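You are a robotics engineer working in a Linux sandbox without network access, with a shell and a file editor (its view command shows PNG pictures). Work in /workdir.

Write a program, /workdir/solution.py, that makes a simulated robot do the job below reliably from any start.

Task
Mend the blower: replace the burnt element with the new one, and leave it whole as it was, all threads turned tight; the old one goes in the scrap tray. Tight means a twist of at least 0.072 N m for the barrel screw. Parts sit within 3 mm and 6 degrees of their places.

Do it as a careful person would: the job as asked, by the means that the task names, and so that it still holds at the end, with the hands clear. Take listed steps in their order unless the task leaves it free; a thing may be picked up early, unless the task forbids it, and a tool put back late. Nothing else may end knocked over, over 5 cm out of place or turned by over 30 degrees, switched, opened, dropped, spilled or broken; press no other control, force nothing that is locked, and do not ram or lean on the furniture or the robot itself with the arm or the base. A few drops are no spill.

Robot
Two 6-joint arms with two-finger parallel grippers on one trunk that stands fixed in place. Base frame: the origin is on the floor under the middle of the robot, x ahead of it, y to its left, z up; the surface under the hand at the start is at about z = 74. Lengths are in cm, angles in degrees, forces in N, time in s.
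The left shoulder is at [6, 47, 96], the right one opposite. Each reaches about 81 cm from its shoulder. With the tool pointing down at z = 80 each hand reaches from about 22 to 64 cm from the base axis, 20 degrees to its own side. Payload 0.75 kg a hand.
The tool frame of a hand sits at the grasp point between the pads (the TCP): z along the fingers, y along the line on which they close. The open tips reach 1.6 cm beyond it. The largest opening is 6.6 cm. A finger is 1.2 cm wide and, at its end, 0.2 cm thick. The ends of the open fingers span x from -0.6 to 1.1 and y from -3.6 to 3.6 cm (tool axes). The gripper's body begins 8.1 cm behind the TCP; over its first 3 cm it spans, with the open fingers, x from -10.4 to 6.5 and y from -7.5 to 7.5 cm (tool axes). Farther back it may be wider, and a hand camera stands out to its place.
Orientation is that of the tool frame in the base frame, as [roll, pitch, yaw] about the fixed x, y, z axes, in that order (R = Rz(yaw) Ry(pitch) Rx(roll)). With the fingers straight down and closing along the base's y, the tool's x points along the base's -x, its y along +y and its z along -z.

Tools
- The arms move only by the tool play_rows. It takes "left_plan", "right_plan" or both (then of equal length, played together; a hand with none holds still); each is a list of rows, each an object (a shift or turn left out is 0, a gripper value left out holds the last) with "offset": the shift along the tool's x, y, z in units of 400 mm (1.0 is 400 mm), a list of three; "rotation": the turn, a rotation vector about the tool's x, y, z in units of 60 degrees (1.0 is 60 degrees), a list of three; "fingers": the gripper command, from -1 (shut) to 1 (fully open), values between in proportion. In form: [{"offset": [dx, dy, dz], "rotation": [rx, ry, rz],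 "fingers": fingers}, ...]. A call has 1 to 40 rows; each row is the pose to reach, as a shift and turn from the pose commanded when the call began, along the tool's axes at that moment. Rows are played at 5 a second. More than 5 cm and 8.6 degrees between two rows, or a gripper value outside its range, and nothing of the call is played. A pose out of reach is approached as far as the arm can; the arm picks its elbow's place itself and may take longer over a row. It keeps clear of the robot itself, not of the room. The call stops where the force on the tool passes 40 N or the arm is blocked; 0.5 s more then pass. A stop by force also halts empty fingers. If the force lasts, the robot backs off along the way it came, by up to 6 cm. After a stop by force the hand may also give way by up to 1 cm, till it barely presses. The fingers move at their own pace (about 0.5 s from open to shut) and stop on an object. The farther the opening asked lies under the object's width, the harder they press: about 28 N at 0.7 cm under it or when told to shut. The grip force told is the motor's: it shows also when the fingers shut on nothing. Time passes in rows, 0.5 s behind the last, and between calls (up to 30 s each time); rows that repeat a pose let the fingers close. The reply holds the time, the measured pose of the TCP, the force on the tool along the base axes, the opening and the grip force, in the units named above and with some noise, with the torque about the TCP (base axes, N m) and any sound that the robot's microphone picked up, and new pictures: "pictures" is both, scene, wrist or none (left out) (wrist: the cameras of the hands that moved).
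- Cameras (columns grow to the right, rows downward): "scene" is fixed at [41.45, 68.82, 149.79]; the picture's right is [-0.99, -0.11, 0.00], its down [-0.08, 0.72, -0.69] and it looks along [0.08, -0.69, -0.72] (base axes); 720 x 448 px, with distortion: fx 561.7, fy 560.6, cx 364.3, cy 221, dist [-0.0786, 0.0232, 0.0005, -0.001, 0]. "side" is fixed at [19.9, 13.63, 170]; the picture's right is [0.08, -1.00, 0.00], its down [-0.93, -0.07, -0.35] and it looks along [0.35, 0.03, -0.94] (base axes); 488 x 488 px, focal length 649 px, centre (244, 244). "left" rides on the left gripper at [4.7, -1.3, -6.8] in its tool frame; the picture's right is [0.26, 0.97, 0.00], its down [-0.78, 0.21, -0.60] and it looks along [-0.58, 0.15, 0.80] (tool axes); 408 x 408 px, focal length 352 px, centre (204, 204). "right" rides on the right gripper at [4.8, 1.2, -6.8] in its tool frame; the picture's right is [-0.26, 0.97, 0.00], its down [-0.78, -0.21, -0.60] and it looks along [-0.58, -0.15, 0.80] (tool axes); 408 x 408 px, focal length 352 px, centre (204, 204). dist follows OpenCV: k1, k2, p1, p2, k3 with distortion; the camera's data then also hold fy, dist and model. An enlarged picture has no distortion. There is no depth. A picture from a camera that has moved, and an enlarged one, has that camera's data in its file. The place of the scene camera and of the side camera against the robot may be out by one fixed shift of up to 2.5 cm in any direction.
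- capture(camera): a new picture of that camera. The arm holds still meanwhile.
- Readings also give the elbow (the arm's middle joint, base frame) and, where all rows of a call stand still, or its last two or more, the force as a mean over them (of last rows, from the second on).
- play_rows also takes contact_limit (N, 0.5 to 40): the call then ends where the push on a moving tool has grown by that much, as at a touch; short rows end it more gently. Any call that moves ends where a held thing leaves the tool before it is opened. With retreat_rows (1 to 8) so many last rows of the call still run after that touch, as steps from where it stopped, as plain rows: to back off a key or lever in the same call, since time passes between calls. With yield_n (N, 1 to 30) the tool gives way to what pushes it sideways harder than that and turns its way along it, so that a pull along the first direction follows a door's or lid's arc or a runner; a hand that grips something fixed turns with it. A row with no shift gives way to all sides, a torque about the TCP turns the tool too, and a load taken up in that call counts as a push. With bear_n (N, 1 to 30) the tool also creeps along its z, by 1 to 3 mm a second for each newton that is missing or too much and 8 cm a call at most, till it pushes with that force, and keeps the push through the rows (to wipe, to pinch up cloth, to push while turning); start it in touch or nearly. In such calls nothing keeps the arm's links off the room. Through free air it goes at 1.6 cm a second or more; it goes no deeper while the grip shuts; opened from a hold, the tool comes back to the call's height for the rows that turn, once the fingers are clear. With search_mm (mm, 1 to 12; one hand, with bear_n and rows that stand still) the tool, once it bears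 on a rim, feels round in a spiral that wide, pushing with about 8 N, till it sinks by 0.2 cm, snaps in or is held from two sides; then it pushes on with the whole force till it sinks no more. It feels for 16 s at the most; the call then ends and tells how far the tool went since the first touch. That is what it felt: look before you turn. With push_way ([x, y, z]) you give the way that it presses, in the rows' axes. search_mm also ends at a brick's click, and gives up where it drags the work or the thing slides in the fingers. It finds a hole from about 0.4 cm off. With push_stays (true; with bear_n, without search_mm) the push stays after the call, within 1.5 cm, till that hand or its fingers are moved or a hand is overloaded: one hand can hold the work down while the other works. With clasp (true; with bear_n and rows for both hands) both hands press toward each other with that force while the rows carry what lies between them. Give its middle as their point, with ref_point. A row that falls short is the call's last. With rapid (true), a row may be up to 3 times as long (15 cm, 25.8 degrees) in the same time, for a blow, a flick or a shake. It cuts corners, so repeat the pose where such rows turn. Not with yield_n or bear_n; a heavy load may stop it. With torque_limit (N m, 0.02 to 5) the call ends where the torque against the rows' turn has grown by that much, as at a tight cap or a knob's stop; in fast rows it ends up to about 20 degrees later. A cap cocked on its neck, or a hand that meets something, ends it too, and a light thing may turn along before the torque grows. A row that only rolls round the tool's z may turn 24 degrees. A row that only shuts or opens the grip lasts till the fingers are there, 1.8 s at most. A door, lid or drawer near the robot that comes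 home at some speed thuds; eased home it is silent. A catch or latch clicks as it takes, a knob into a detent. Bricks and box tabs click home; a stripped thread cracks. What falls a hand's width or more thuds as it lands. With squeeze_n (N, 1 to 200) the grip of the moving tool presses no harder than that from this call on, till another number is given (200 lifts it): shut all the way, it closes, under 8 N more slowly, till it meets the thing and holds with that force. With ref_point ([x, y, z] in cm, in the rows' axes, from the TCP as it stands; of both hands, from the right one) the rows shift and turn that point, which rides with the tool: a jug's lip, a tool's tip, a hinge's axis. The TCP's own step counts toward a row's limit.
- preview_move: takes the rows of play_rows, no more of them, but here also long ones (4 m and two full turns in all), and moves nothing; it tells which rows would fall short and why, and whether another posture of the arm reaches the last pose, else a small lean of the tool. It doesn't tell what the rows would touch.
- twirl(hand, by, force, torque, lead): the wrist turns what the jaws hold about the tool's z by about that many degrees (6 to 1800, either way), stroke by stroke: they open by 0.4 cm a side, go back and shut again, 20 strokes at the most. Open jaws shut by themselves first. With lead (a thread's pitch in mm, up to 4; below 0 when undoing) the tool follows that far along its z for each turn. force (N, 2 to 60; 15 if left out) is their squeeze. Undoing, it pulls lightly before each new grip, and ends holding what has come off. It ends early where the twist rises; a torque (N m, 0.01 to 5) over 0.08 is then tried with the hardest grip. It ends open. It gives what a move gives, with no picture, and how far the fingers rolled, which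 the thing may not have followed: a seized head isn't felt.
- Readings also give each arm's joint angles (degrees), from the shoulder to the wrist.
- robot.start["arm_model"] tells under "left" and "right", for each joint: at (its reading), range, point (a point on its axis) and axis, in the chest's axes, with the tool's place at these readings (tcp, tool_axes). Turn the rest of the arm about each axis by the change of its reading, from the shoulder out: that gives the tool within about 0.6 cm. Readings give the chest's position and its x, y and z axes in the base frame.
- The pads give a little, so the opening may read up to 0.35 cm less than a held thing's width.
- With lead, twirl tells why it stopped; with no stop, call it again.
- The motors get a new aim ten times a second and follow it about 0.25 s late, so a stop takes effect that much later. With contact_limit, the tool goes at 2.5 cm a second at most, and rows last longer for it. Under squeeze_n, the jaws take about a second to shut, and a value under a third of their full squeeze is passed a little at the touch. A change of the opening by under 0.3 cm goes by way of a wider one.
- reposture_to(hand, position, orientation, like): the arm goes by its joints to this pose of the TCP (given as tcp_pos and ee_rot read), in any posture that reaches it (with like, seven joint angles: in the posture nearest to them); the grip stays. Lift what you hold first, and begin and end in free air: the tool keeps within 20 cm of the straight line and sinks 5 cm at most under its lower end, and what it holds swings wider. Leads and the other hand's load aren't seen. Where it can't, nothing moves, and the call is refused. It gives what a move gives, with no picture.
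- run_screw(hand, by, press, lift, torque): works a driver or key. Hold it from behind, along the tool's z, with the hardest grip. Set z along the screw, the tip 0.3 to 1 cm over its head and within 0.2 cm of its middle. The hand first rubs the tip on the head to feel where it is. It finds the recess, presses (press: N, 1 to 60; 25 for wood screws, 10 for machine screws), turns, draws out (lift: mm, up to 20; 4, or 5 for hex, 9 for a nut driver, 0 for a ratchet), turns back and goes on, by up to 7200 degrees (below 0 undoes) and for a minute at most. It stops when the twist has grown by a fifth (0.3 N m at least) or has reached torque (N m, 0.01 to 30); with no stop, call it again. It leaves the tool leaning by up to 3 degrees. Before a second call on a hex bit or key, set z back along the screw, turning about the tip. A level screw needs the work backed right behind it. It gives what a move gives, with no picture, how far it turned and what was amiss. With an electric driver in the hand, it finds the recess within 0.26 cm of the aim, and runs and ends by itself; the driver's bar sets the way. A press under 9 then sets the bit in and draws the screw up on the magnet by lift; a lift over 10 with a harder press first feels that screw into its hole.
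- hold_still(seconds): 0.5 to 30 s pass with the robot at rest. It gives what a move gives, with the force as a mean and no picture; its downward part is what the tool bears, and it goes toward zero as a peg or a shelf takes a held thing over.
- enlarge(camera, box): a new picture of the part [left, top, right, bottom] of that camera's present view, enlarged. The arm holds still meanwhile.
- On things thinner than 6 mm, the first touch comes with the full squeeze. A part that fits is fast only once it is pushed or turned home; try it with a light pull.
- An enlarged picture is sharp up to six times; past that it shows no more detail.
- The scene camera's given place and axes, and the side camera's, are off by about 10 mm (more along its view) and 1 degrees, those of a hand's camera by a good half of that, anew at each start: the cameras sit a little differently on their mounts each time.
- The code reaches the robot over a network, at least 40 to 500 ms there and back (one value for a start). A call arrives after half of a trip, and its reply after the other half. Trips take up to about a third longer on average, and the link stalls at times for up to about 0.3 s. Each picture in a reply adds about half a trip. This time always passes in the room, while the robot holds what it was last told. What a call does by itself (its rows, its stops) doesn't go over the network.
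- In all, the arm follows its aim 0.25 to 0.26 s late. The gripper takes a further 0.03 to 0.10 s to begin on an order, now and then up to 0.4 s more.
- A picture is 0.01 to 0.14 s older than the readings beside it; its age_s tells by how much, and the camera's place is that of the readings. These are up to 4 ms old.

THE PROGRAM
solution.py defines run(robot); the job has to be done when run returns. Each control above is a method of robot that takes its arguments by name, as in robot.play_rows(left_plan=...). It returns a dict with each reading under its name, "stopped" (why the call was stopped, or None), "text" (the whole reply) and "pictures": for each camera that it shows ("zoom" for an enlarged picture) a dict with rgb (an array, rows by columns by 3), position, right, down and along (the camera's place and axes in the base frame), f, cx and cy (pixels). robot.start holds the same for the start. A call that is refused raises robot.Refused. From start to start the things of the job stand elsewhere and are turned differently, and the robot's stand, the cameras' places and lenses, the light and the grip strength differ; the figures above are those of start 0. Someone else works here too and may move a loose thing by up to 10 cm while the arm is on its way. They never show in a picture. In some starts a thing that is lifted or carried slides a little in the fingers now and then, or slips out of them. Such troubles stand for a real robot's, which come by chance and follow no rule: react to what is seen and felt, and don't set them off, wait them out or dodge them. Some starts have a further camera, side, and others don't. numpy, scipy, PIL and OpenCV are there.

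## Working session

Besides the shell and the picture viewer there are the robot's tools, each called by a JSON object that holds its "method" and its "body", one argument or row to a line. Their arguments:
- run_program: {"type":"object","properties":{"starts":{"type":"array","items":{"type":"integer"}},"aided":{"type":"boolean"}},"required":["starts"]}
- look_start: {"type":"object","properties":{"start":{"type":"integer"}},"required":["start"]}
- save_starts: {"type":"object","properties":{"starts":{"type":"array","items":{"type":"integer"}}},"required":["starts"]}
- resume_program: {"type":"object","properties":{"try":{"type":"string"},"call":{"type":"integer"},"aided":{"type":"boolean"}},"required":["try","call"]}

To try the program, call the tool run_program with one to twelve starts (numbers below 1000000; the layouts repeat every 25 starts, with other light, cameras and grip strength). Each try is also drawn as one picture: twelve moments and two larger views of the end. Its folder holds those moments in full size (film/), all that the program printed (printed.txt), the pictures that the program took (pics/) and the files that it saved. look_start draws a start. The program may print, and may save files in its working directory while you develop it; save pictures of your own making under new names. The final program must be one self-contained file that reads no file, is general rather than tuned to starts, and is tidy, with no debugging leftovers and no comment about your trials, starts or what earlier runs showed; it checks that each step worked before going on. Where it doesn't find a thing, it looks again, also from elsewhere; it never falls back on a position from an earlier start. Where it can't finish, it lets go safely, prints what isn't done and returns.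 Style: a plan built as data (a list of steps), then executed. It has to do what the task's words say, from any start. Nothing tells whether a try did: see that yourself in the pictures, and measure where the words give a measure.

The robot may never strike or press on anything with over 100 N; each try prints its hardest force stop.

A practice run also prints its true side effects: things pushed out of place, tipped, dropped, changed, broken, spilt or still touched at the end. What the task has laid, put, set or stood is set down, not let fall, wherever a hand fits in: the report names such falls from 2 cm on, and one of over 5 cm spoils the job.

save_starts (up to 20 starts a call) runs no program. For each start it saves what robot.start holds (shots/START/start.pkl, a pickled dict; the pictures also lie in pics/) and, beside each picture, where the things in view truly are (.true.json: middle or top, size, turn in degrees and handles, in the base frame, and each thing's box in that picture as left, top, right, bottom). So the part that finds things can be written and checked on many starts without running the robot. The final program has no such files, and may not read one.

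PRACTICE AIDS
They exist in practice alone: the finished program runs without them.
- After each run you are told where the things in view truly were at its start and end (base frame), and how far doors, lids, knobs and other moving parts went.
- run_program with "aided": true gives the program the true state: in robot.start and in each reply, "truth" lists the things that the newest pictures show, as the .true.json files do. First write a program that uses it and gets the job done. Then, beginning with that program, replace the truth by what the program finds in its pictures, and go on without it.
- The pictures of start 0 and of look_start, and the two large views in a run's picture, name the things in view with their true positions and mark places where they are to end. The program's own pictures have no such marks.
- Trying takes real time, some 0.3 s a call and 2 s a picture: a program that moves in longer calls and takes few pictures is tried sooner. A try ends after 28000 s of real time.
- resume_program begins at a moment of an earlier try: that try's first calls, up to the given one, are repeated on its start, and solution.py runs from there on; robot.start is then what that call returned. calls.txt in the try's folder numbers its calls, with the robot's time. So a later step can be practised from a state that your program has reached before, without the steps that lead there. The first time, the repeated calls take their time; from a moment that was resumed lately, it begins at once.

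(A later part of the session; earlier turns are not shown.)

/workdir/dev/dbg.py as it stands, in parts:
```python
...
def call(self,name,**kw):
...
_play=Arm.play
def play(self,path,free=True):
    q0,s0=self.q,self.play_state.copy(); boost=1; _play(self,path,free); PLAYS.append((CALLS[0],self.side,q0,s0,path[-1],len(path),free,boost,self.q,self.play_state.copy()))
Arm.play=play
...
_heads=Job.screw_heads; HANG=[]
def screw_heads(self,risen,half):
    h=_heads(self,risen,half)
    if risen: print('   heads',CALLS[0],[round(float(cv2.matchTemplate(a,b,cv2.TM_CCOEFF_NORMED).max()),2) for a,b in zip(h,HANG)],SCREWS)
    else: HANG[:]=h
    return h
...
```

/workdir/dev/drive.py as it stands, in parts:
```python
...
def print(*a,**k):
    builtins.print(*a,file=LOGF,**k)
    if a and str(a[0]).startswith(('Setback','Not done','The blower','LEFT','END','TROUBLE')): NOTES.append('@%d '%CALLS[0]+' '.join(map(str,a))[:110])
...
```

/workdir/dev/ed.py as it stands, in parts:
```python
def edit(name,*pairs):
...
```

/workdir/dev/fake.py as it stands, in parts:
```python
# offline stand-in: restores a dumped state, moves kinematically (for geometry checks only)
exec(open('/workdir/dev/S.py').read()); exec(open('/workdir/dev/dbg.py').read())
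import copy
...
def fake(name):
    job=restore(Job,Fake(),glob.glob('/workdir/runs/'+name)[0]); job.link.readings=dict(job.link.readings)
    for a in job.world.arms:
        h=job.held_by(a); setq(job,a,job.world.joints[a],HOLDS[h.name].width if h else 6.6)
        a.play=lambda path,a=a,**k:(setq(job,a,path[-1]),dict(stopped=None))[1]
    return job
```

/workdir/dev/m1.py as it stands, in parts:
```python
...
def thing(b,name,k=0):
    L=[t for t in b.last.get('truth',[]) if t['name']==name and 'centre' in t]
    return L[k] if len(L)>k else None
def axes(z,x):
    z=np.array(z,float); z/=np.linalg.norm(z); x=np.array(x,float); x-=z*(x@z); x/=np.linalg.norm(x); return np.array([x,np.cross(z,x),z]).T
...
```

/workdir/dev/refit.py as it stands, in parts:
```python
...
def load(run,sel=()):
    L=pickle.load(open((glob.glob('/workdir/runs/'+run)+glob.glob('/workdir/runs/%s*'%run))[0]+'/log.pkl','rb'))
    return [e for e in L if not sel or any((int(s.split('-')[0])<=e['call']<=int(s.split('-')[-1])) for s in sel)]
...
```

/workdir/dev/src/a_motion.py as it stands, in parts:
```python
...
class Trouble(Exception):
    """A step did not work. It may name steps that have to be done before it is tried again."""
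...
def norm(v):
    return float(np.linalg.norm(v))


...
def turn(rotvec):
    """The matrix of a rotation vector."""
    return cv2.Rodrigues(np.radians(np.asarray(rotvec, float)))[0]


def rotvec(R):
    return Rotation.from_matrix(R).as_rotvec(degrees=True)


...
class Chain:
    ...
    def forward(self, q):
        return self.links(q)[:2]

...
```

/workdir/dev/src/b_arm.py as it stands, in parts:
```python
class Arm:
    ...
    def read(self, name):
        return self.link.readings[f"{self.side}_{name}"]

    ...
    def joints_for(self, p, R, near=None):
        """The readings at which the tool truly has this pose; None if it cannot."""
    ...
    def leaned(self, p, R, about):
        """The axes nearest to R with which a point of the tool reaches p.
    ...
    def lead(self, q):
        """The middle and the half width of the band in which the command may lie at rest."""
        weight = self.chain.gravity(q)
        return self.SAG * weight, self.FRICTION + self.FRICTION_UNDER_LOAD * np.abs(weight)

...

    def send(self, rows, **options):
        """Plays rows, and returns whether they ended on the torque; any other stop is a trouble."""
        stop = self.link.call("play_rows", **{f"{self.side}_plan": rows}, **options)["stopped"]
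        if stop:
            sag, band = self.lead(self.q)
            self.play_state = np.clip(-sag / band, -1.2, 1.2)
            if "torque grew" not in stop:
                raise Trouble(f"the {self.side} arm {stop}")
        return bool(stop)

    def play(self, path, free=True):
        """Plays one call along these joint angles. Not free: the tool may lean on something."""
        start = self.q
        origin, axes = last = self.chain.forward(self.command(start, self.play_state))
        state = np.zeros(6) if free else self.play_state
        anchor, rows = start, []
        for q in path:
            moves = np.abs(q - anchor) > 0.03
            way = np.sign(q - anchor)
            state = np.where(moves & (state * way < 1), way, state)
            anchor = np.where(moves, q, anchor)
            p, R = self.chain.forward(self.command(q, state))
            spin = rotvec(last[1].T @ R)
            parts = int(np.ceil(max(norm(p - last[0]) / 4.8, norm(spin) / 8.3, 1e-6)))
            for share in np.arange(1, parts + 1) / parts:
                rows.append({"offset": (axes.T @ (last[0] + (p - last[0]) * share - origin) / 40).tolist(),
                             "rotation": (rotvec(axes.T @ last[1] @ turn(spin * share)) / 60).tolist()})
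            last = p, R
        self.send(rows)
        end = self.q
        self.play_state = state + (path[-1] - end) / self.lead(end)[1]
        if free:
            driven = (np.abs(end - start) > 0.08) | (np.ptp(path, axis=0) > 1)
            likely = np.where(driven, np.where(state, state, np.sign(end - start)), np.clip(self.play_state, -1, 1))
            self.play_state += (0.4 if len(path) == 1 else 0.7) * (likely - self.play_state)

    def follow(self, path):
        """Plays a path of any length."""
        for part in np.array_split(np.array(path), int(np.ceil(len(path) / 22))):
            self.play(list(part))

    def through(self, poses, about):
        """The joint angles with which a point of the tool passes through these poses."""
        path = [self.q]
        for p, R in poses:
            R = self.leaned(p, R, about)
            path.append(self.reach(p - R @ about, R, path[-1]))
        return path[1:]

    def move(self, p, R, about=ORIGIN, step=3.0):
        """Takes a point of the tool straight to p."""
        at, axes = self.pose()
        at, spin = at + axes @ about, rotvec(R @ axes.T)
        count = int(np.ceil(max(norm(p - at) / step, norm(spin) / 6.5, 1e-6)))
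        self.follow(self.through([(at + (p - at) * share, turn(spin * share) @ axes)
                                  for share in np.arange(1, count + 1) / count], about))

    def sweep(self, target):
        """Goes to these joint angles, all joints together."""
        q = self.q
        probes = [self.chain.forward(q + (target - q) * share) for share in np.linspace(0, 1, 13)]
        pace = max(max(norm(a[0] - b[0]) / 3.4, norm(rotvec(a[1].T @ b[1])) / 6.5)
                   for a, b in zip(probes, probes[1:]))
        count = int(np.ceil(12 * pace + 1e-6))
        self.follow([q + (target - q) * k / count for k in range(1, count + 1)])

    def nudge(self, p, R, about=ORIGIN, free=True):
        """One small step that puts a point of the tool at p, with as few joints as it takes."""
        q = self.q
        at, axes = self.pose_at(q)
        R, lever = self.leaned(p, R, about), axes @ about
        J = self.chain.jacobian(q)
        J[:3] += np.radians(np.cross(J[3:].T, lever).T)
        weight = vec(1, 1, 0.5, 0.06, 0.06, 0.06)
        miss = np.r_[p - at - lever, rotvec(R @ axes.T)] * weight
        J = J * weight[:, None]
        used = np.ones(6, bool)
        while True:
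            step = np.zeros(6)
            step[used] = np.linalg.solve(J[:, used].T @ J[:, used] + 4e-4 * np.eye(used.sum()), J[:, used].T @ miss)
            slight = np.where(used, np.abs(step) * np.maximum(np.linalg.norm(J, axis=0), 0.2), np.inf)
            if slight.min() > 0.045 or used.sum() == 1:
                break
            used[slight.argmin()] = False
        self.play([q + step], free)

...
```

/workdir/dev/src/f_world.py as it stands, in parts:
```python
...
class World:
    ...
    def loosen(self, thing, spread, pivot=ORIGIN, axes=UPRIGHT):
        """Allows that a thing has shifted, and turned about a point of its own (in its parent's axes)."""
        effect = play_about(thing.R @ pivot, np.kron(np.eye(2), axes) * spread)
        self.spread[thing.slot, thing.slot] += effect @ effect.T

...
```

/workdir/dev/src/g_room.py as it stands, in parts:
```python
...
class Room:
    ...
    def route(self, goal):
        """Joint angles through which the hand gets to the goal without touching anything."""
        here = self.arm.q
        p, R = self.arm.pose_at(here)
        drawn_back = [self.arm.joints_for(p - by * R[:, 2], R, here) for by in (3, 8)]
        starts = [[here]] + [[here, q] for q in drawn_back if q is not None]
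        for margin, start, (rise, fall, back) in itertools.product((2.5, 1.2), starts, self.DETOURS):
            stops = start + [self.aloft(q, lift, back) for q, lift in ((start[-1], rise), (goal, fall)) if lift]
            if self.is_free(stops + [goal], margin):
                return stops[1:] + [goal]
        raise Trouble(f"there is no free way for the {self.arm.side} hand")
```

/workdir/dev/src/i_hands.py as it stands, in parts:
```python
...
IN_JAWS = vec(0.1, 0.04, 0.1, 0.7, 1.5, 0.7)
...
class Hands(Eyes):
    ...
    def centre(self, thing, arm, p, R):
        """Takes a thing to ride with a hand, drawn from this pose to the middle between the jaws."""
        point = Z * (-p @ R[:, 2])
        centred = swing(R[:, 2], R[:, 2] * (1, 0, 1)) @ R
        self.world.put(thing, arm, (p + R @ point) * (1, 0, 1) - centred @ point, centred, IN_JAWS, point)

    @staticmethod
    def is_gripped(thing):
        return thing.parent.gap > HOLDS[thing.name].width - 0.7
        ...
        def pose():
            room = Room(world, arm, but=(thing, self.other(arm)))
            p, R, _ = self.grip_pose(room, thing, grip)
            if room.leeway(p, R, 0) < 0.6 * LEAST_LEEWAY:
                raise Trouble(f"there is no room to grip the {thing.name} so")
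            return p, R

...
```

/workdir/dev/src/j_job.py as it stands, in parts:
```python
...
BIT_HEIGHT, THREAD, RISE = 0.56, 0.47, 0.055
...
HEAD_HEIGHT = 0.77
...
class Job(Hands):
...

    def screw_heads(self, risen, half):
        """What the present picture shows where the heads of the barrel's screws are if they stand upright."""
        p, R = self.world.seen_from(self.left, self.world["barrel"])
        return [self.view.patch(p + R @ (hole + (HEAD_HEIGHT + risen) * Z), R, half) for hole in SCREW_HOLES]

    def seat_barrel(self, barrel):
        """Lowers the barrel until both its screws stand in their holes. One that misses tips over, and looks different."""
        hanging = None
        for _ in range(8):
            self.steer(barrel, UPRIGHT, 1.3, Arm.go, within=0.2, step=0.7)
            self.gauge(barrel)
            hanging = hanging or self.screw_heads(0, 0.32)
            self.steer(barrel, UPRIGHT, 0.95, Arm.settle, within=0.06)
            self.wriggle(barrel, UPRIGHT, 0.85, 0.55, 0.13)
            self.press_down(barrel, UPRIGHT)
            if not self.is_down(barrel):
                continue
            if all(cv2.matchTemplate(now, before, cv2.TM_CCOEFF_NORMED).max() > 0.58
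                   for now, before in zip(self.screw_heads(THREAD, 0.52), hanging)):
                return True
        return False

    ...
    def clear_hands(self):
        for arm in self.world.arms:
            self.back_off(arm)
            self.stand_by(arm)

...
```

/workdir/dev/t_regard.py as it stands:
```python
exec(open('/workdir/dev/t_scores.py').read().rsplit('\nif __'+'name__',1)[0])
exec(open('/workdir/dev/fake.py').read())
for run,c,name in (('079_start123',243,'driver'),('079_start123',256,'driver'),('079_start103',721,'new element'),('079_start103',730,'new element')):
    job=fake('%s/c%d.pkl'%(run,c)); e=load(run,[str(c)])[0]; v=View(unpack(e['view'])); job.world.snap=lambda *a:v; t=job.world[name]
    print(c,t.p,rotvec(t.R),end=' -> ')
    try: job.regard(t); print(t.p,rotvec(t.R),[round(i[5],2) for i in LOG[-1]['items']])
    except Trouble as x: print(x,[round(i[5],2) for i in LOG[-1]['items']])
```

View /workdir/pics/a.png

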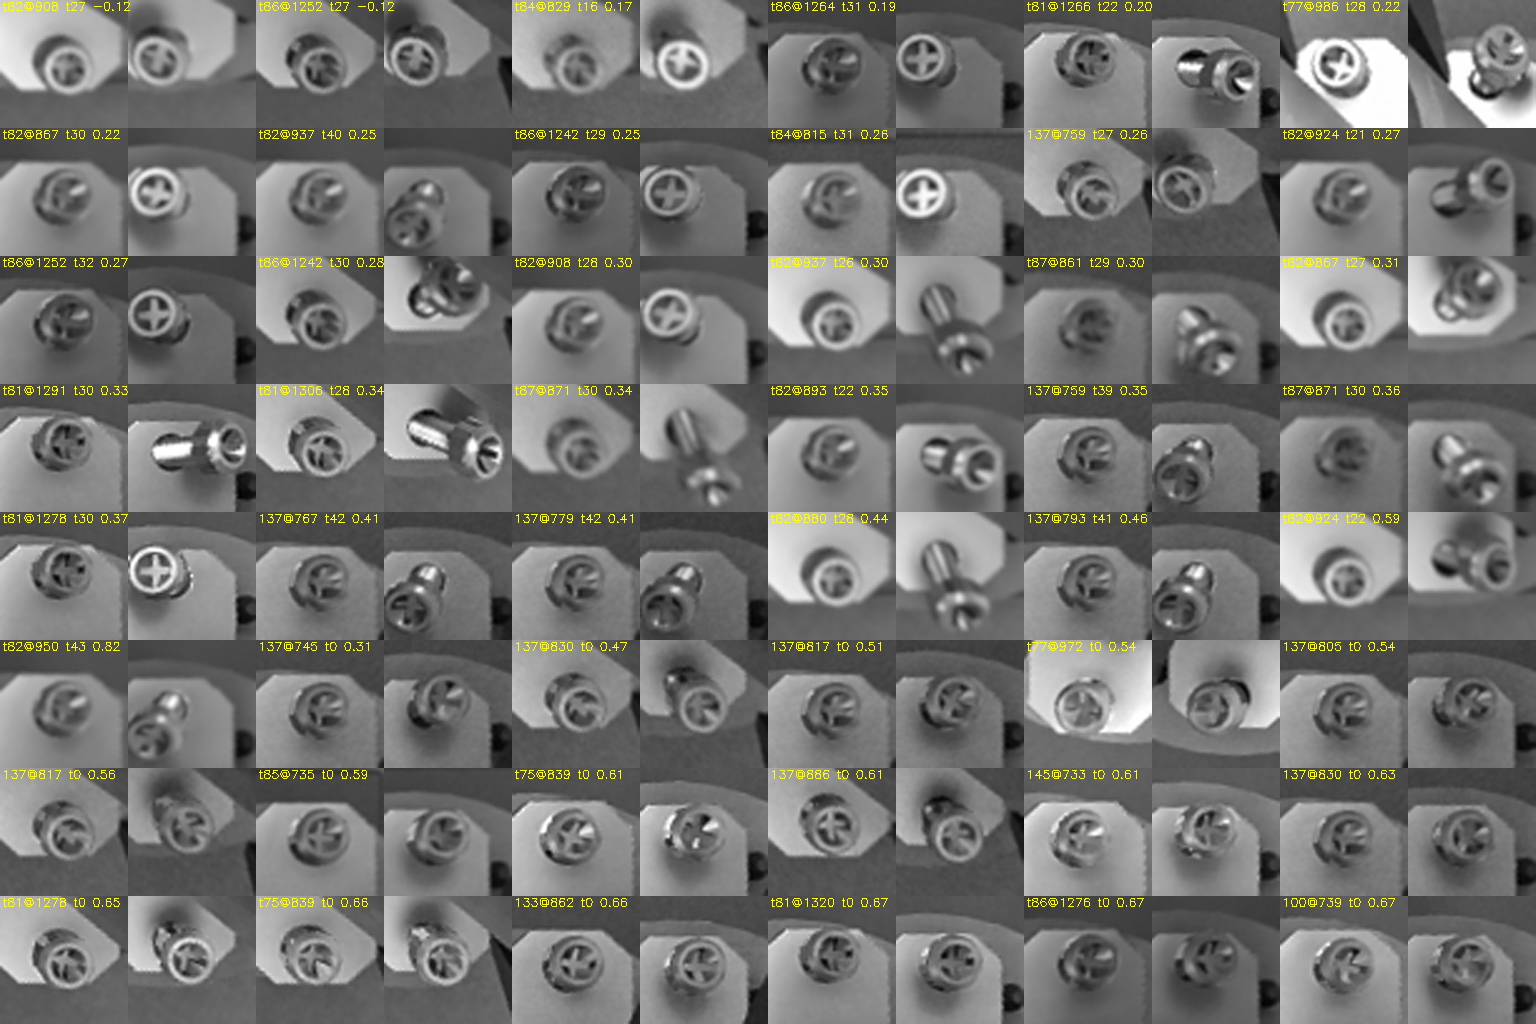

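```bash
cd /workdir; cat > /tmp/t.py <<'E'
import pickle,cv2,numpy as np
np.set_printoptions(precision=2,suppress=True,linewidth=200)
D=pickle.load(open('/tmp/heads.pkl','rb'))
def crop(a,h): n=int(round(h/.04)); return np.ascontiguousarray(a[25-n:26+n,25-n:26+n]).astype(np.float32)
def energy(a,s1,s2,pw):
    a=np.log(a.astype(np.float32)+10); d=np.abs(cv2.Laplacian(cv2.GaussianBlur(a,(0,0),s1),-1))**pw
    return cv2.GaussianBlur(d,(0,0),s2)
def report(name,f):
    s=np.array([f(d) for d in D]); t=np.array([d[3]>8 for d in D])
    up,ti=np.sort(s[~t]),np.sort(s[t])[::-1]
    print('%-34s up'%name,up[:6],'tilt',ti[:6],'d %.2f'%((up.mean()-ti.mean())/(up.std()+ti.std())))
M=lambda a,b:cv2.matchTemplate(a,b,cv2.TM_CCOEFF_NORMED)
for th,sr in ((.32,.2),(.32,.12),(.5,.16),(.6,.16)):
    report('raw %s %s'%(th,sr),lambda d:M(crop(d[7],th+sr),crop(d[5],th)).max())
for s1 in (.8,1.3):
  for s2 in (2,3.5,5):
    for pw in (.5,1):
      for th,sr in ((.6,.08),(.76,.08),(.88,.08)):
        report('en %s %s %s %s %s'%(s1,s2,pw,th,sr),lambda d:M(crop(energy(d[7],s1,s2,pw),th+sr),crop(energy(d[5],s1,s2,pw),th)).max())
E
python3 /tmp/t.py
```

```text
raw 0.32 0.2                       up [0.31 0.47 0.51 0.54 0.54 0.56] tilt [0.46 0.46 0.44 0.41 0.41 0.37] d 2.30
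raw 0.32 0.12                      up [0.23 0.37 0.47 0.48 0.53 0.54] tilt [0.41 0.41 0.34 0.32 0.32 0.3 ] d 2.31
raw 0.5 0.16                       up [0.28 0.41 0.45 0.46 0.47 0.48] tilt [0.44 0.4  0.38 0.36 0.35 0.35] d 1.87
raw 0.6 0.16                       up [0.35 0.4  0.42 0.43 0.43 0.46] tilt [0.54 0.52 0.52 0.44 0.4  0.39] d 1.44
en 0.8 2 0.5 0.6 0.08              up [0.59 0.62 0.64 0.65 0.65 0.66] tilt [0.7  0.69 0.67 0.63 0.61 0.6 ] d 1.65
en 0.8 2 0.5 0.76 0.08             up [0.59 0.6  0.66 0.66 0.67 0.67] tilt [0.67 0.65 0.64 0.64 0.62 0.61] d 1.49
en 0.8 2 0.5 0.88 0.08             up [0.55 0.58 0.59 0.6  0.62 0.63] tilt [0.69 0.69 0.68 0.67 0.66 0.65] d 1.18
en 0.8 2 1 0.6 0.08                up [0.42 0.53 0.55 0.57 0.57 0.59] tilt [0.68 0.64 0.58 0.57 0.56 0.52] d 1.60
en 0.8 2 1 0.76 0.08               up [0.51 0.57 0.6  0.63 0.65 0.65] tilt [0.67 0.58 0.57 0.57 0.56 0.56] d 1.64
en 0.8 2 1 0.88 0.08               up [0.43 0.52 0.54 0.55 0.55 0.57] tilt [0.68 0.63 0.62 0.6  0.6  0.58] d 1.20
en 0.8 3.5 0.5 0.6 0.08            up [0.7  0.74 0.74 0.76 0.77 0.78] tilt [0.74 0.73 0.73 0.68 0.66 0.64] d 1.95
en 0.8 3.5 0.5 0.76 0.08           up [0.72 0.72 0.76 0.77 0.77 0.78] tilt [0.75 0.73 0.72 0.72 0.71 0.69] d 1.63
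en 0.8 3.5 0.5 0.88 0.08           up [0.67 0.7  0.7  0.7  0.74 0.74] tilt [0.78 0.76 0.76 0.75 0.73 0.72] d 1.29
en 0.8 3.5 1 0.6 0.08              up [0.51 0.66 0.68 0.71 0.72 0.73] tilt [0.74 0.69 0.67 0.67 0.66 0.61] d 1.81
en 0.8 3.5 1 0.76 0.08             up [0.63 0.65 0.7  0.74 0.74 0.74] tilt [0.74 0.71 0.67 0.66 0.65 0.62] d 1.68
en 0.8 3.5 1 0.88 0.08             up [0.53 0.61 0.64 0.66 0.66 0.67] tilt [0.76 0.76 0.72 0.71 0.66 0.66] d 1.24
en 0.8 5 0.5 0.6 0.08              up [0.77 0.81 0.81 0.83 0.83 0.83] tilt [0.75 0.75 0.73 0.72 0.71 0.71] d 2.06
en 0.8 5 0.5 0.76 0.08             up [0.78 0.78 0.79 0.8  0.81 0.82] tilt [0.8  0.78 0.78 0.74 0.74 0.73] d 1.60
en 0.8 5 0.5 0.88 0.08             up [0.71 0.71 0.73 0.76 0.77 0.79] tilt [0.83 0.81 0.8  0.8  0.76 0.74] d 1.29
en 0.8 5 1 0.6 0.08                up [0.61 0.77 0.77 0.78 0.78 0.79] tilt [0.75 0.72 0.69 0.68 0.67 0.66] d 2.04
en 0.8 5 1 0.76 0.08               up [0.66 0.73 0.73 0.75 0.75 0.76] tilt [0.8  0.76 0.74 0.74 0.68 0.66] d 1.60
en 0.8 5 1 0.88 0.08               up [0.55 0.6  0.65 0.69 0.69 0.7 ] tilt [0.84 0.79 0.77 0.77 0.7  0.7 ] d 1.19
en 1.3 2 0.5 0.6 0.08              up [0.5  0.52 0.56 0.56 0.57 0.57] tilt [0.73 0.71 0.68 0.68 0.66 0.64] d 1.17
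en 1.3 2 0.5 0.76 0.08             up [0.52 0.53 0.55 0.56 0.56 0.57] tilt [0.71 0.68 0.67 0.64 0.64 0.64] d 1.16
en 1.3 2 0.5 0.88 0.08             up [0.47 0.52 0.52 0.52 0.53 0.54] tilt [0.71 0.7  0.7  0.68 0.68 0.68] d 0.93
en 1.3 2 1 0.6 0.08                up [0.31 0.44 0.47 0.5  0.51 0.51] tilt [0.65 0.64 0.62 0.62 0.55 0.55] d 1.21
en 1.3 2 1 0.76 0.08               up [0.4  0.46 0.49 0.5  0.51 0.54] tilt [0.67 0.62 0.62 0.6  0.59 0.57] d 1.22
en 1.3 2 1 0.88 0.08               up [0.34 0.37 0.44 0.44 0.47 0.47] tilt [0.68 0.67 0.65 0.62 0.6  0.59] d 0.88
en 1.3 3.5 0.5 0.6 0.08            up [0.59 0.64 0.68 0.7  0.71 0.71] tilt [0.78 0.73 0.72 0.71 0.7  0.67] d 1.49
en 1.3 3.5 0.5 0.76 0.08           up [0.64 0.65 0.66 0.67 0.67 0.67] tilt [0.78 0.76 0.73 0.72 0.71 0.69] d 1.28
en 1.3 3.5 0.5 0.88 0.08           up [0.56 0.61 0.62 0.64 0.64 0.65] tilt [0.8  0.77 0.76 0.76 0.75 0.73] d 1.02
en 1.3 3.5 1 0.6 0.08              up [0.39 0.59 0.64 0.64 0.65 0.65] tilt [0.73 0.73 0.71 0.63 0.63 0.59] d 1.45
en 1.3 3.5 1 0.76 0.08             up [0.51 0.55 0.55 0.59 0.6  0.61] tilt [0.75 0.74 0.7  0.69 0.67 0.67] d 1.22
en 1.3 3.5 1 0.88 0.08             up [0.43 0.43 0.5  0.53 0.57 0.57] tilt [0.79 0.75 0.75 0.72 0.68 0.66] d 0.89
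en 1.3 5 0.5 0.6 0.08              up [0.68 0.72 0.75 0.76 0.77 0.77] tilt [0.79 0.77 0.76 0.72 0.72 0.71] d 1.65
en 1.3 5 0.5 0.76 0.08             up [0.66 0.68 0.72 0.72 0.73 0.75] tilt [0.83 0.79 0.77 0.76 0.76 0.73] d 1.28
en 1.3 5 0.5 0.88 0.08             up [0.55 0.62 0.66 0.68 0.7  0.7 ] tilt [0.84 0.82 0.8  0.79 0.77 0.76] d 1.03
en 1.3 5 1 0.6 0.08                up [0.48 0.69 0.69 0.71 0.72 0.72] tilt [0.75 0.75 0.73 0.71 0.7  0.67] d 1.61
en 1.3 5 1 0.76 0.08               up [0.52 0.53 0.59 0.63 0.64 0.64] tilt [0.82 0.77 0.75 0.74 0.7  0.68] d 1.15
en 1.3 5 1 0.88 0.08               up [0.4  0.44 0.49 0.57 0.58 0.58] tilt [0.85 0.82 0.77 0.76 0.71 0.68] d 0.85
```

```bash
cd /workdir; cat >> /tmp/t.py <<'E'
print()
def rot(a,ang): return cv2.warpAffine(a.astype(np.float32),cv2.getRotationMatrix2D((25,25),ang,1),(51,51))
for th,sr in ((.32,.2),(.32,.12),(.36,.16),(.4,.16)):
    report('rot %s %s'%(th,sr),lambda d:max(M(crop(d[7],th+sr),crop(rot(d[5],a),th)).max() for a in range(-45,45,15)))
    report('last %s %s'%(th,sr),lambda d:max(M(crop(d[7],th+sr),crop(x,th)).max() for x in (d[5],d[6])))
def en(a,s2): return cv2.GaussianBlur(np.abs(cv2.Laplacian(cv2.GaussianBlur(a.astype(np.float32),(0,0),.8),-1))**.5,(0,0),s2)
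for s2 in (4,5,7):
  for th in (.4,.48,.6):
    for sr in (0,.08):
      report('en2 %s %s %s'%(s2,th,sr),lambda d:M(crop(en(d[7],s2),th+sr),crop(en(d[5],s2),th)).max())
def peak(a,s2): return np.array(cv2.minMaxLoc(crop(en(a,s2),.76))[3])*.04-.76
for s2 in (5,7,9):
    report('peak shift %s'%s2,lambda d:1-np.linalg.norm(peak(d[7],s2)-peak(d[5],s2)))
    report('peak abs %s'%s2,lambda d:1-np.linalg.norm(peak(d[7],s2)))
E
python3 /tmp/t.py | tail -32
```

```text
rot 0.32 0.2                       up [0.42 0.51 0.54 0.59 0.61 0.61] tilt [0.5  0.48 0.45 0.45 0.44 0.44] d 2.32
last 0.32 0.2                      up [0.31 0.47 0.54 0.54 0.59 0.61] tilt [0.89 0.87 0.82 0.81 0.59 0.44] d 1.26
rot 0.32 0.12                      up [0.37 0.42 0.54 0.55 0.55 0.58] tilt [0.45 0.43 0.42 0.41 0.38 0.37] d 2.43
last 0.32 0.12                     up [0.23 0.47 0.54 0.54 0.54 0.55] tilt [0.6  0.6  0.47 0.41 0.38 0.37] d 1.90
rot 0.36 0.16                      up [0.36 0.45 0.5  0.51 0.54 0.54] tilt [0.44 0.44 0.43 0.43 0.42 0.39] d 2.23
last 0.36 0.16                     up [0.26 0.47 0.49 0.5  0.51 0.52] tilt [0.89 0.88 0.73 0.62 0.51 0.43] d 1.26
rot 0.4 0.16                       up [0.32 0.43 0.46 0.48 0.51 0.53] tilt [0.47 0.44 0.43 0.42 0.42 0.4 ] d 2.00
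last 0.4 0.16                      up [0.25 0.43 0.46 0.48 0.48 0.5 ] tilt [0.9  0.89 0.74 0.64 0.43 0.43] d 1.16
en2 4 0.4 0                        up [-0.02  0.16  0.22  0.23  0.42  0.58] tilt [0.72 0.7  0.68 0.67 0.67 0.66] d 0.74
en2 4 0.4 0.08                     up [0.39 0.42 0.54 0.55 0.71 0.73] tilt [0.87 0.85 0.83 0.79 0.74 0.73] d 0.96
en2 4 0.48 0                       up [0.27 0.39 0.46 0.47 0.48 0.63] tilt [0.69 0.62 0.62 0.6  0.6  0.6 ] d 1.20
en2 4 0.48 0.08                    up [0.6  0.64 0.73 0.73 0.74 0.75] tilt [0.85 0.82 0.78 0.76 0.75 0.71] d 1.46
en2 4 0.6 0                        up [0.55 0.59 0.61 0.63 0.67 0.68] tilt [0.67 0.66 0.63 0.63 0.59 0.57] d 1.79
en2 4 0.6 0.08                     up [0.75 0.77 0.81 0.81 0.81 0.81] tilt [0.83 0.8  0.8  0.71 0.71 0.7 ] d 1.99
en2 5 0.4 0                        up [0.05 0.31 0.38 0.39 0.41 0.57] tilt [0.7  0.7  0.69 0.68 0.67 0.67] d 0.88
en2 5 0.4 0.08                     up [0.51 0.57 0.68 0.71 0.78 0.8 ] tilt [0.87 0.86 0.81 0.78 0.77 0.76] d 1.27
en2 5 0.48 0                       up [0.32 0.49 0.5  0.57 0.57 0.62] tilt [0.68 0.67 0.66 0.65 0.65 0.61] d 1.33
en2 5 0.48 0.08                    up [0.66 0.73 0.8  0.8  0.82 0.82] tilt [0.85 0.85 0.79 0.76 0.75 0.75] d 1.76
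en2 5 0.6 0                        up [0.58 0.64 0.66 0.68 0.69 0.71] tilt [0.71 0.68 0.67 0.66 0.65 0.64] d 1.80
en2 5 0.6 0.08                     up [0.78 0.83 0.85 0.85 0.86 0.86] tilt [0.83 0.82 0.82 0.74 0.73 0.72] d 2.09
en2 7 0.4 0                        up [0.22 0.4  0.5  0.52 0.57 0.58] tilt [0.77 0.77 0.75 0.75 0.64 0.63] d 1.04
en2 7 0.4 0.08                     up [0.65 0.78 0.81 0.82 0.83 0.83] tilt [0.87 0.82 0.81 0.81 0.79 0.76] d 1.73
en2 7 0.48 0                       up [0.43 0.53 0.57 0.63 0.64 0.64] tilt [0.78 0.75 0.74 0.74 0.63 0.6 ] d 1.38
en2 7 0.48 0.08                    up [0.74 0.84 0.85 0.85 0.85 0.87] tilt [0.85 0.81 0.8  0.79 0.78 0.77] d 2.01
en2 7 0.6 0                        up [0.65 0.65 0.67 0.7  0.71 0.72] tilt [0.81 0.75 0.74 0.74 0.64 0.62] d 1.64
en2 7 0.6 0.08                     up [0.82 0.87 0.88 0.89 0.89 0.89] tilt [0.84 0.83 0.81 0.8  0.79 0.77] d 2.04
peak shift 5                       up [0.47 0.48 0.48 0.51 0.53 0.69] tilt [0.91 0.89 0.8  0.8  0.8  0.77] d 0.84
peak abs 5                         up [0.62 0.64 0.64 0.64 0.67 0.67] tilt [0.75 0.72 0.72 0.72 0.69 0.68] d 1.01
peak shift 7                       up [0.64 0.64 0.64 0.64 0.77 0.77] tilt [0.91 0.84 0.82 0.8  0.8  0.77] d 1.14
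peak abs 7                         up [0.71 0.72 0.72 0.73 0.73 0.73] tilt [0.88 0.87 0.86 0.8  0.78 0.76] d 1.10
peak shift 9                       up [0.68 0.71 0.72 0.72 0.78 0.78] tilt [0.88 0.87 0.84 0.83 0.8  0.73] d 1.26
peak abs 9                         up [0.72 0.72 0.73 0.73 0.73 0.75] tilt [0.96 0.91 0.88 0.86 0.84 0.78] d 1.04
```

```bash
cd /workdir; python3 - <<'E'
exec(open('/workdir/dev/ed.py').read())
edit('b_arm.py',
('''    def send(self, rows, **options):
        """Plays rows, and returns whether they ended on the torque; any other stop is a trouble."""
        stop = self.link.call("play_rows", **{f"{self.side}_plan": rows}, **options)["stopped"]
        if stop:
            sag, band = self.lead(self.q)
            self.play_state = np.clip(-sag / band, -1.2, 1.2)
''','''    def note_halt(self):
        """Where a call ends early, the command is set back to where the arm is."""
        sag, band = self.lead(self.q)
        self.play_state = np.clip(-sag / band, -1.2, 1.2)

    def send(self, rows, **options):
        """Plays rows, and returns whether they ended on the torque; any other stop is a trouble."""
        stop = self.link.call("play_rows", **{f"{self.side}_plan": rows}, **options)["stopped"]
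        if stop:
            self.note_halt()
'''),
('''        """Plays one call along these joint angles. Not free: the tool may lean on something."""''',
'''        """Plays one call along these joint angles, and returns whether the arm got to their end.

        Not free: the tool may lean on something.
        """'''),
('''        end = self.q
        self.play_state = state''','''        end = self.q
        (p, R), (at, axes) = self.chain.forward(path[-1]), self.chain.forward(end)
        if norm(p - at) > 3 or norm(rotvec(R @ axes.T)) > 8:
            self.note_halt()
            return False
        self.play_state = state'''),
('''(likely - self.play_state)

''','''(likely - self.play_state)
        return True

'''),
('''        for part in np.array_split(np.array(path), int(np.ceil(len(path) / 22))):
            self.play(list(part))
''','''        return all(self.play(list(part)) for part in np.array_split(np.array(path), int(np.ceil(len(path) / 22))))
'''),
('''        self.follow(self.through([(at + (p - at) * share, turn(spin * share) @ axes)
                                  for share in np.arange(1, count + 1) / count], about))
''','''        poses = [(at + (p - at) * share, turn(spin * share) @ axes) for share in np.arange(1, count + 1) / count]
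        if not self.follow(self.through(poses, about)):
            raise Trouble(f"the {self.side} arm falls short")
'''),
(('''    def sweep(self, target):''','''    def nudge('''),'''    def sweep(self, target):
        """Goes to these joint angles, all joints together. If the arm stalls, as with a straight wrist, it goes on."""
        for _ in range(4):
            q = self.q
            probes = [self.chain.forward(q + (target - q) * share) for share in np.linspace(0, 1, 13)]
            pace = max(max(norm(a[0] - b[0]) / 3.4, norm(rotvec(a[1].T @ b[1])) / 6.5)
                       for a, b in zip(probes, probes[1:]))
            count = int(np.ceil(12 * pace + 1e-6))
            if self.follow([q + (target - q) * k / count for k in range(1, count + 1)]):
                return
        raise Trouble(f"the {self.side} arm falls short")

'''))
edit('g_room.py',
('''        drawn_back = [self.arm.joints_for(p - by * R[:, 2], R, here) for by in (3, 8)]
''','''        drawn_back = [self.arm.joints_for(at, self.arm.leaned(at, R, ORIGIN), here) for at in p - np.c_[[3, 8]] * R[:, 2]]
'''),
('(2.5, 1.2), starts','(2.5, 1.2, 0.7), starts'))
edit('i_hands.py',
('''- centred @ point, centred, IN_JAWS, point)
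''','''- centred @ point, centred, IN_JAWS, point)
        if thing.name == "driver":
            self.world.loosen(thing, (0, 0, 0, 0, 0, 15), axes=thing.R)
'''),
('''drawn from this pose to the middle between the jaws."""''','''drawn from this pose to the middle between the jaws.

        The driver's handle is not round, so they may also roll it.
        """'''))
edit('j_job.py',
('''    def screw_heads(self, risen, half):''','''    def screw_heads(self, risen, half, roll=0):'''),
('''(HEAD_HEIGHT + risen) * Z), R, half) for hole in SCREW_HOLES]''','''(HEAD_HEIGHT + risen) * Z), R @ turn(Z * roll), half)
                for hole in SCREW_HOLES]'''),
('''hanging or self.screw_heads(0, 0.32)''','''hanging or [self.screw_heads(0, 0.32, roll) for roll in range(-45, 45, 15)]'''),
('''            if all(cv2.matchTemplate(now, before, cv2.TM_CCOEFF_NORMED).max() > 0.58
                   for now, before in zip(self.screw_heads(THREAD, 0.52), hanging)):''',
'''            if all(max(cv2.matchTemplate(now, head, cv2.TM_CCOEFF_NORMED).max() for head in before) > 0.56
                   for now, *before in zip(self.screw_heads(THREAD, 0.52), *hanging)):'''))
s=open('/workdir/dev/dbg.py').read()
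s=s.replace("boost=1; _play(self,path,free); PLAYS.append((CALLS[0],self.side,q0,s0,path[-1],len(path),free,boost,self.q,self.play_state.copy()))","boost=1; r=_play(self,path,free); PLAYS.append((CALLS[0],self.side,q0,s0,path[-1],len(path),free,boost,self.q,self.play_state.copy()))\n    if not r: print('      STALL',CALLS[0],self.side,self.q,[l for l in self.link.readings['text'].split('\\n') if not l.startswith(('time:','left','right','chest'))])\n    return r")
s=s.replace("def screw_heads(self,risen,half):\n    h=_heads(self,risen,half)","def screw_heads(self,risen,half,roll=0):\n    h=_heads(self,risen,half,roll)").replace("else: HANG[:]=h","elif roll==0: HANG[:]=h")
open('/workdir/dev/dbg.py','w').write(s)
E
sed -i 's/(setq(job,a,path\[-1\]),dict(stopped=None))\[1\]/(setq(job,a,path[-1]),True)[1]/' dev/fake.py
python3 dev/lint.py; sed -n '/def sweep/,/def nudge/p' dev/src/b_arm.py; cat > /tmp/t.py <<'E'
exec(open('/workdir/dev/fake.py').read())
job=fake('080_start138/c1462.pkl'); a=job.left
sw=a.sweep; a.sweep=lambda q:(sw(q),print(a.q,a.pose()[0]))
job.clear_hands()
E
python3 /tmp/t.py; python3 dev/t_regard.py; python3 dev/t_scores.py '080*'
```

```text
unused look_over None
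2290 lines; longest 129 ; over 120: 10
    def sweep(self, target):
        """Goes to these joint angles, all joints together. If the arm stalls, as with a straight wrist, it goes on."""
        for _ in range(4):
            q = self.q
            probes = [self.chain.forward(q + (target - q) * share) for share in np.linspace(0, 1, 13)]
            pace = max(max(norm(a[0] - b[0]) / 3.4, norm(rotvec(a[1].T @ b[1])) / 6.5)
                       for a, b in zip(probes, probes[1:]))
            count = int(np.ceil(12 * pace + 1e-6))
            if self.follow([q + (target - q) * k / count for k in range(1, count + 1)]):
                return
        raise Trouble(f"the {self.side} arm falls short")

    def nudge(self, p, R, about=ORIGIN, free=True):
[ 35.    49.85  30.38   1.37 101.66  36.21] [51.86 13.39 96.26]
[ 34.99  45.04  29.7    1.37 107.15  36.23] [ 50.25  14.58 101.26]
[ 36.96 -10.01 102.01   1.05  92.01  -3.48] [ 30.01  28.2  106.  ]
243 [10.99  0.    0.28] [ 92.7  -50.1  -93.11] -> [11.25  0.28 -1.26] [ 113.55  -10.22 -126.13] [0.41, 0.47, 0.38, 0.37, 0.48, 0.36, 0.07, 0.56, 0.52, 0.24, 0.47, 0.17, 0.91]
256 [10.99  0.    0.28] [ 92.7  -50.1  -93.11] -> [11.24  0.24 -1.25] [ 112.94  -11.65 -125.41] [0.4, 0.46, 0.45, 0.38, 0.11, 0.41, 0.26, 0.65, 0.22, 0.49, 0.48, 0.11, 0.87]
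721 [0.64 0.36 3.8 ] [ 138.56 -104.34    2.06] -> [ 0.67 -0.09  3.74] [ 138.04 -111.54   -8.81] [0.53, 0.51, 0.87]
730 [0.64 0.36 3.8 ] [ 138.56 -104.34    2.06] -> [ 0.66 -0.07  3.74] [ 137.37 -111.81   -8.32] [0.53, 0.53, 0.88]
barrel left mid                          n  11 [0.88 0.95 0.96] 
barrel left near                         n  22 [0.91 0.96 0.99] 
barrel left own                          n 241 [0.85 0.96 0.99] 
barrel left stack                        n 247 [0.61 0.92 0.96] 34:134@1244 39:131@1113 40:126@1138 40:145@1059 41:134@1248
barrel left stack zoom                   n 984 [0.86 0.97 1.  ] 62:138@453 65:135@342
blower left far                          n 272 [0.73 0.95 1.  ] 38:134@860 43:146@721 45:137@708 52:134@573 52:146@473
blower left mid                          n 414 [0.93 1.   1.  ] 16:146@676 30:126@619 34:126@621 35:134@694 35:134@682
blower left mid zoom                     n 983 [0.92 0.96 0.99] 
blower left near                         n 261 [0.94 0.98 1.  ] 9:146@580 59:134@674
blower right far                         n  96 [0.66 0.86 1.  ] 46:146@600 52:133@710 54:131@598 57:131@52 59:139@565
blower right mid                         n  12 [0.46 0.66 0.98] 43:141@584 46:138@763 47:138@761 54:141@587 64:138@757
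board left far                           n 724 [0.93 1.   1.  ] 19:138@972
board left mid                           n 254 [0.98 1.   1.  ] 69:126@631
board left near                          n   5 [0.91 0.94 1.  ] 
board right far                          n 225 [0.89 0.99 1.  ] 
board right mid                          n  84 [0.98 1.   1.  ] 
burnt element left own                   n  66 [0.58 0.9  0.94] 49:126@574 50:138@710 50:143@673 52:138@713 52:131@568
burnt element left stack                 n  35 [0.74 0.83 0.98] 68:146@516
burnt element right other                n  33 [0.72 0.76 0.86] 69:146@536
burnt element right own                  n  33 [0.66 0.78 0.85] 64:145@554 65:131@583 65:133@695 65:139@549 66:126@595
burnt element~ right far                 n  22 [0.9  0.94 0.97] 
driver left other                        n  88 [0.82 0.92 0.96] 46:141@780 50:141@793 57:141@796
driver left own                          n 220 [0.88 0.93 0.97] 60:143@146 62:143@142 64:143@1030 70:143@1099
driver left own zoom                     n  78 [0.93 0.98 1.  ] 
driver right far                         n  24 [0.86 0.93 0.97] 
driver right mid                         n  23 [0.89 0.91 0.94] 
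driver right near                        n  46 [0.83 0.9  0.93] 61:141@768 68:141@766
driver right other                       n  84 [0.91 0.96 1.  ] 
driver right own                         n 183 [0.81 0.88 0.94] 59:141@791 60:141@778 60:141@772 70:141@802
guard left mid                           n  10 [0.98 0.99 1.  ] 
guard left near                          n  20 [0.94 0.99 1.  ] 
guard left own                           n 202 [0.97 0.99 1.  ] 
guard left stack                         n 150 [0.94 0.97 0.99] 
guard right stack                        n  26 [0.95 1.   1.  ] 
new element left mid                     n   6 [0.93 0.96 0.96] 
new element left mid zoom                n  11 [0.93 0.97 0.99] 
new element left near                    n  12 [0.82 0.9  0.95] 
new element left other                   n  33 [0.85 0.91 0.95] 
new element left own                     n 140 [0.87 0.92 0.95] 
new element left stack                   n  68 [0.79 0.88 0.96] 
new element right mid                    n  11 [0.91 0.95 0.98] 
new element right mid zoom               n   6 [0.92 0.94 0.97] 
new element right near                   n  22 [0.86 0.9  0.94] 
new element right other                  n  11 [0.75 0.81 0.87] 
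new element right other zoom             n  11 [0.82 0.84 0.89] 
new element right own                    n  44 [0.73 0.81 0.86] 34:139@642 55:133@729 55:139@638 65:143@756
new element~ left far                    n  16 [0.8  0.95 1.  ] 
new element~ left mid                    n  23 [0.87 0.96 1.  ] 
new element~ left mid zoom               n  12 [0.8  0.88 0.92] 24:138@747
new element~ right far                   n   8 [0.81 0.84 0.98] 
new element~ right mid                   n  15 [0.87 0.94 1.  ] 
new element~ right mid zoom              n   9 [0.83 0.92 0.93] 
nozzle left mid                          n  10 [0.73 0.92 0.95] 50:131@1130
nozzle left near                         n  20 [0.89 0.95 0.99] 
nozzle left own                          n 158 [0.88 0.95 0.98] 62:141@1210 66:141@1209 67:131@66
nozzle left stack                        n  94 [0.84 0.92 0.97] 63:131@23
nozzle right stack                       n  12 [0.66 0.75 0.8 ] 64:145@33 66:141@33 68:143@33
sleeve left mid                          n  11 [0.94 0.96 0.97] 
sleeve left near                         n  22 [0.9  0.94 0.98] 
sleeve left own                          n 214 [0.77 0.87 0.93] 67:131@529
sleeve left stack                        n 142 [0.89 0.99 1.  ] 30:137@856 38:126@801 43:146@749 57:137@745
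tray right far                           n  35 [0.72 0.9  1.  ] 61:138@724 61:131@579 61:143@685 68:126@590
tray right mid                           n   5 [0.83 0.92 0.94] 
tray right near                          n  17 [0.91 1.   1.  ] 
```

```bash
cd /workdir; cat > dev/t_steps.py <<'E'
import glob,sys,re
print(' '*8+' '.join('%4d'%k for k in range(24)))
for f in sorted(glob.glob('/workdir/runs/%s/log.txt'%sys.argv[1])):
    S=[(m[1],int(m[2])) for m in re.finditer(r'^(?:STEP (\S+) .*?|END) call (\d+)',open(f).read(),re.M)]; n=[0]*24; cur=0
    for (k,c),(_,d) in zip(S,S[1:]):
        if k!='-': cur=int(k)
        n[cur]+=d-c
    print('%-8s'%f.split('/')[-2].split('start')[1]+' '.join('%4d'%x for x in n))
E
python3 dev/t_steps.py '080*'; grep -h "heard\|! call" runs/080*/log.txt | sed 's/call [0-9]*//; s/row [0-9]*//' | sort | uniq -c | sort -rn | head; grep -c "^at \[" runs/080*/log.txt
```

```text
           0    1    2    3    4    5    6    7    8    9   10   11   12   13   14   15   16   17   18   19   20   21   22   23
126        9   10    4   18    4    4    5   26   29  183  158   38   27   29   60  116   49   41  150  122   31   41   32    2
131        9   10    2   17    4    4    6   27   29  186  153   32   32   27   55   70   39   57  146  132   41   48   58    2
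133        9   10    2   17    4    4    6   30   36  276  175   33   26   26   51   71   45   43  199  121   33   58   38    3
134        9   10    2   18    4    4    9   33   30  233  166   33   26   37   54  115   66   40  151  132   38   64   49    3
135        9   10    2   18    4    4    5   28   36  201  282  186    0    0    0    0    0    0    0    0    0    0    0    0
137        9   10    2   18    4    4    5   30   30  190  135   38   26   28   54   74   41  190  164  127   37   47   35    2
138        9   10    2   18    4    4    5   32   28  261  211   44   27   29   59   77   49   54  247  173   35   50   34   31
139        9   10    2   18    4    4    6   27   30  171  133   37   25   27   57  118   51   51  264  111   36   40   37    2
141        9   10    2   17    4    4    4   29   30  188  143   34   29   26   53   83   41   53  174  168   38   45   35    2
143        9   10    2   17    4    4    5   31   27  269  179   35   28   27   53  102   37   40  149  187   37   45   48    2
145        9   10    2   18    4    4    5   25   28  197  127   32   25   26   53   98   33   39  152  114   33   40   31    2
146        9   10    4   17    4    4    9   27   28  178  125   34   28   29   58  107   39   53  278  208  159    0    0    0
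     43       !  stopped in  (left hand): the torque grew by the amount asked; the commanded pose is n
     24       ~  ['heard: pop']
     20       ~  ['heard: snap']
      5       !  stopped in  (left hand): the torque grew by the amount asked; the commanded pose is 
      1       !  stopped in  (left hand): the held thing left the tool; the commanded pose is now the 
runs/080_start126/log.txt:10
runs/080_start131/log.txt:8
runs/080_start133/log.txt:11
runs/080_start134/log.txt:8
runs/080_start135/log.txt:8
runs/080_start137/log.txt:9
runs/080_start138/log.txt:18
runs/080_start139/log.txt:7
runs/080_start141/log.txt:4
runs/080_start143/log.txt:14
runs/080_start145/log.txt:8
runs/080_start146/log.txt:9
```

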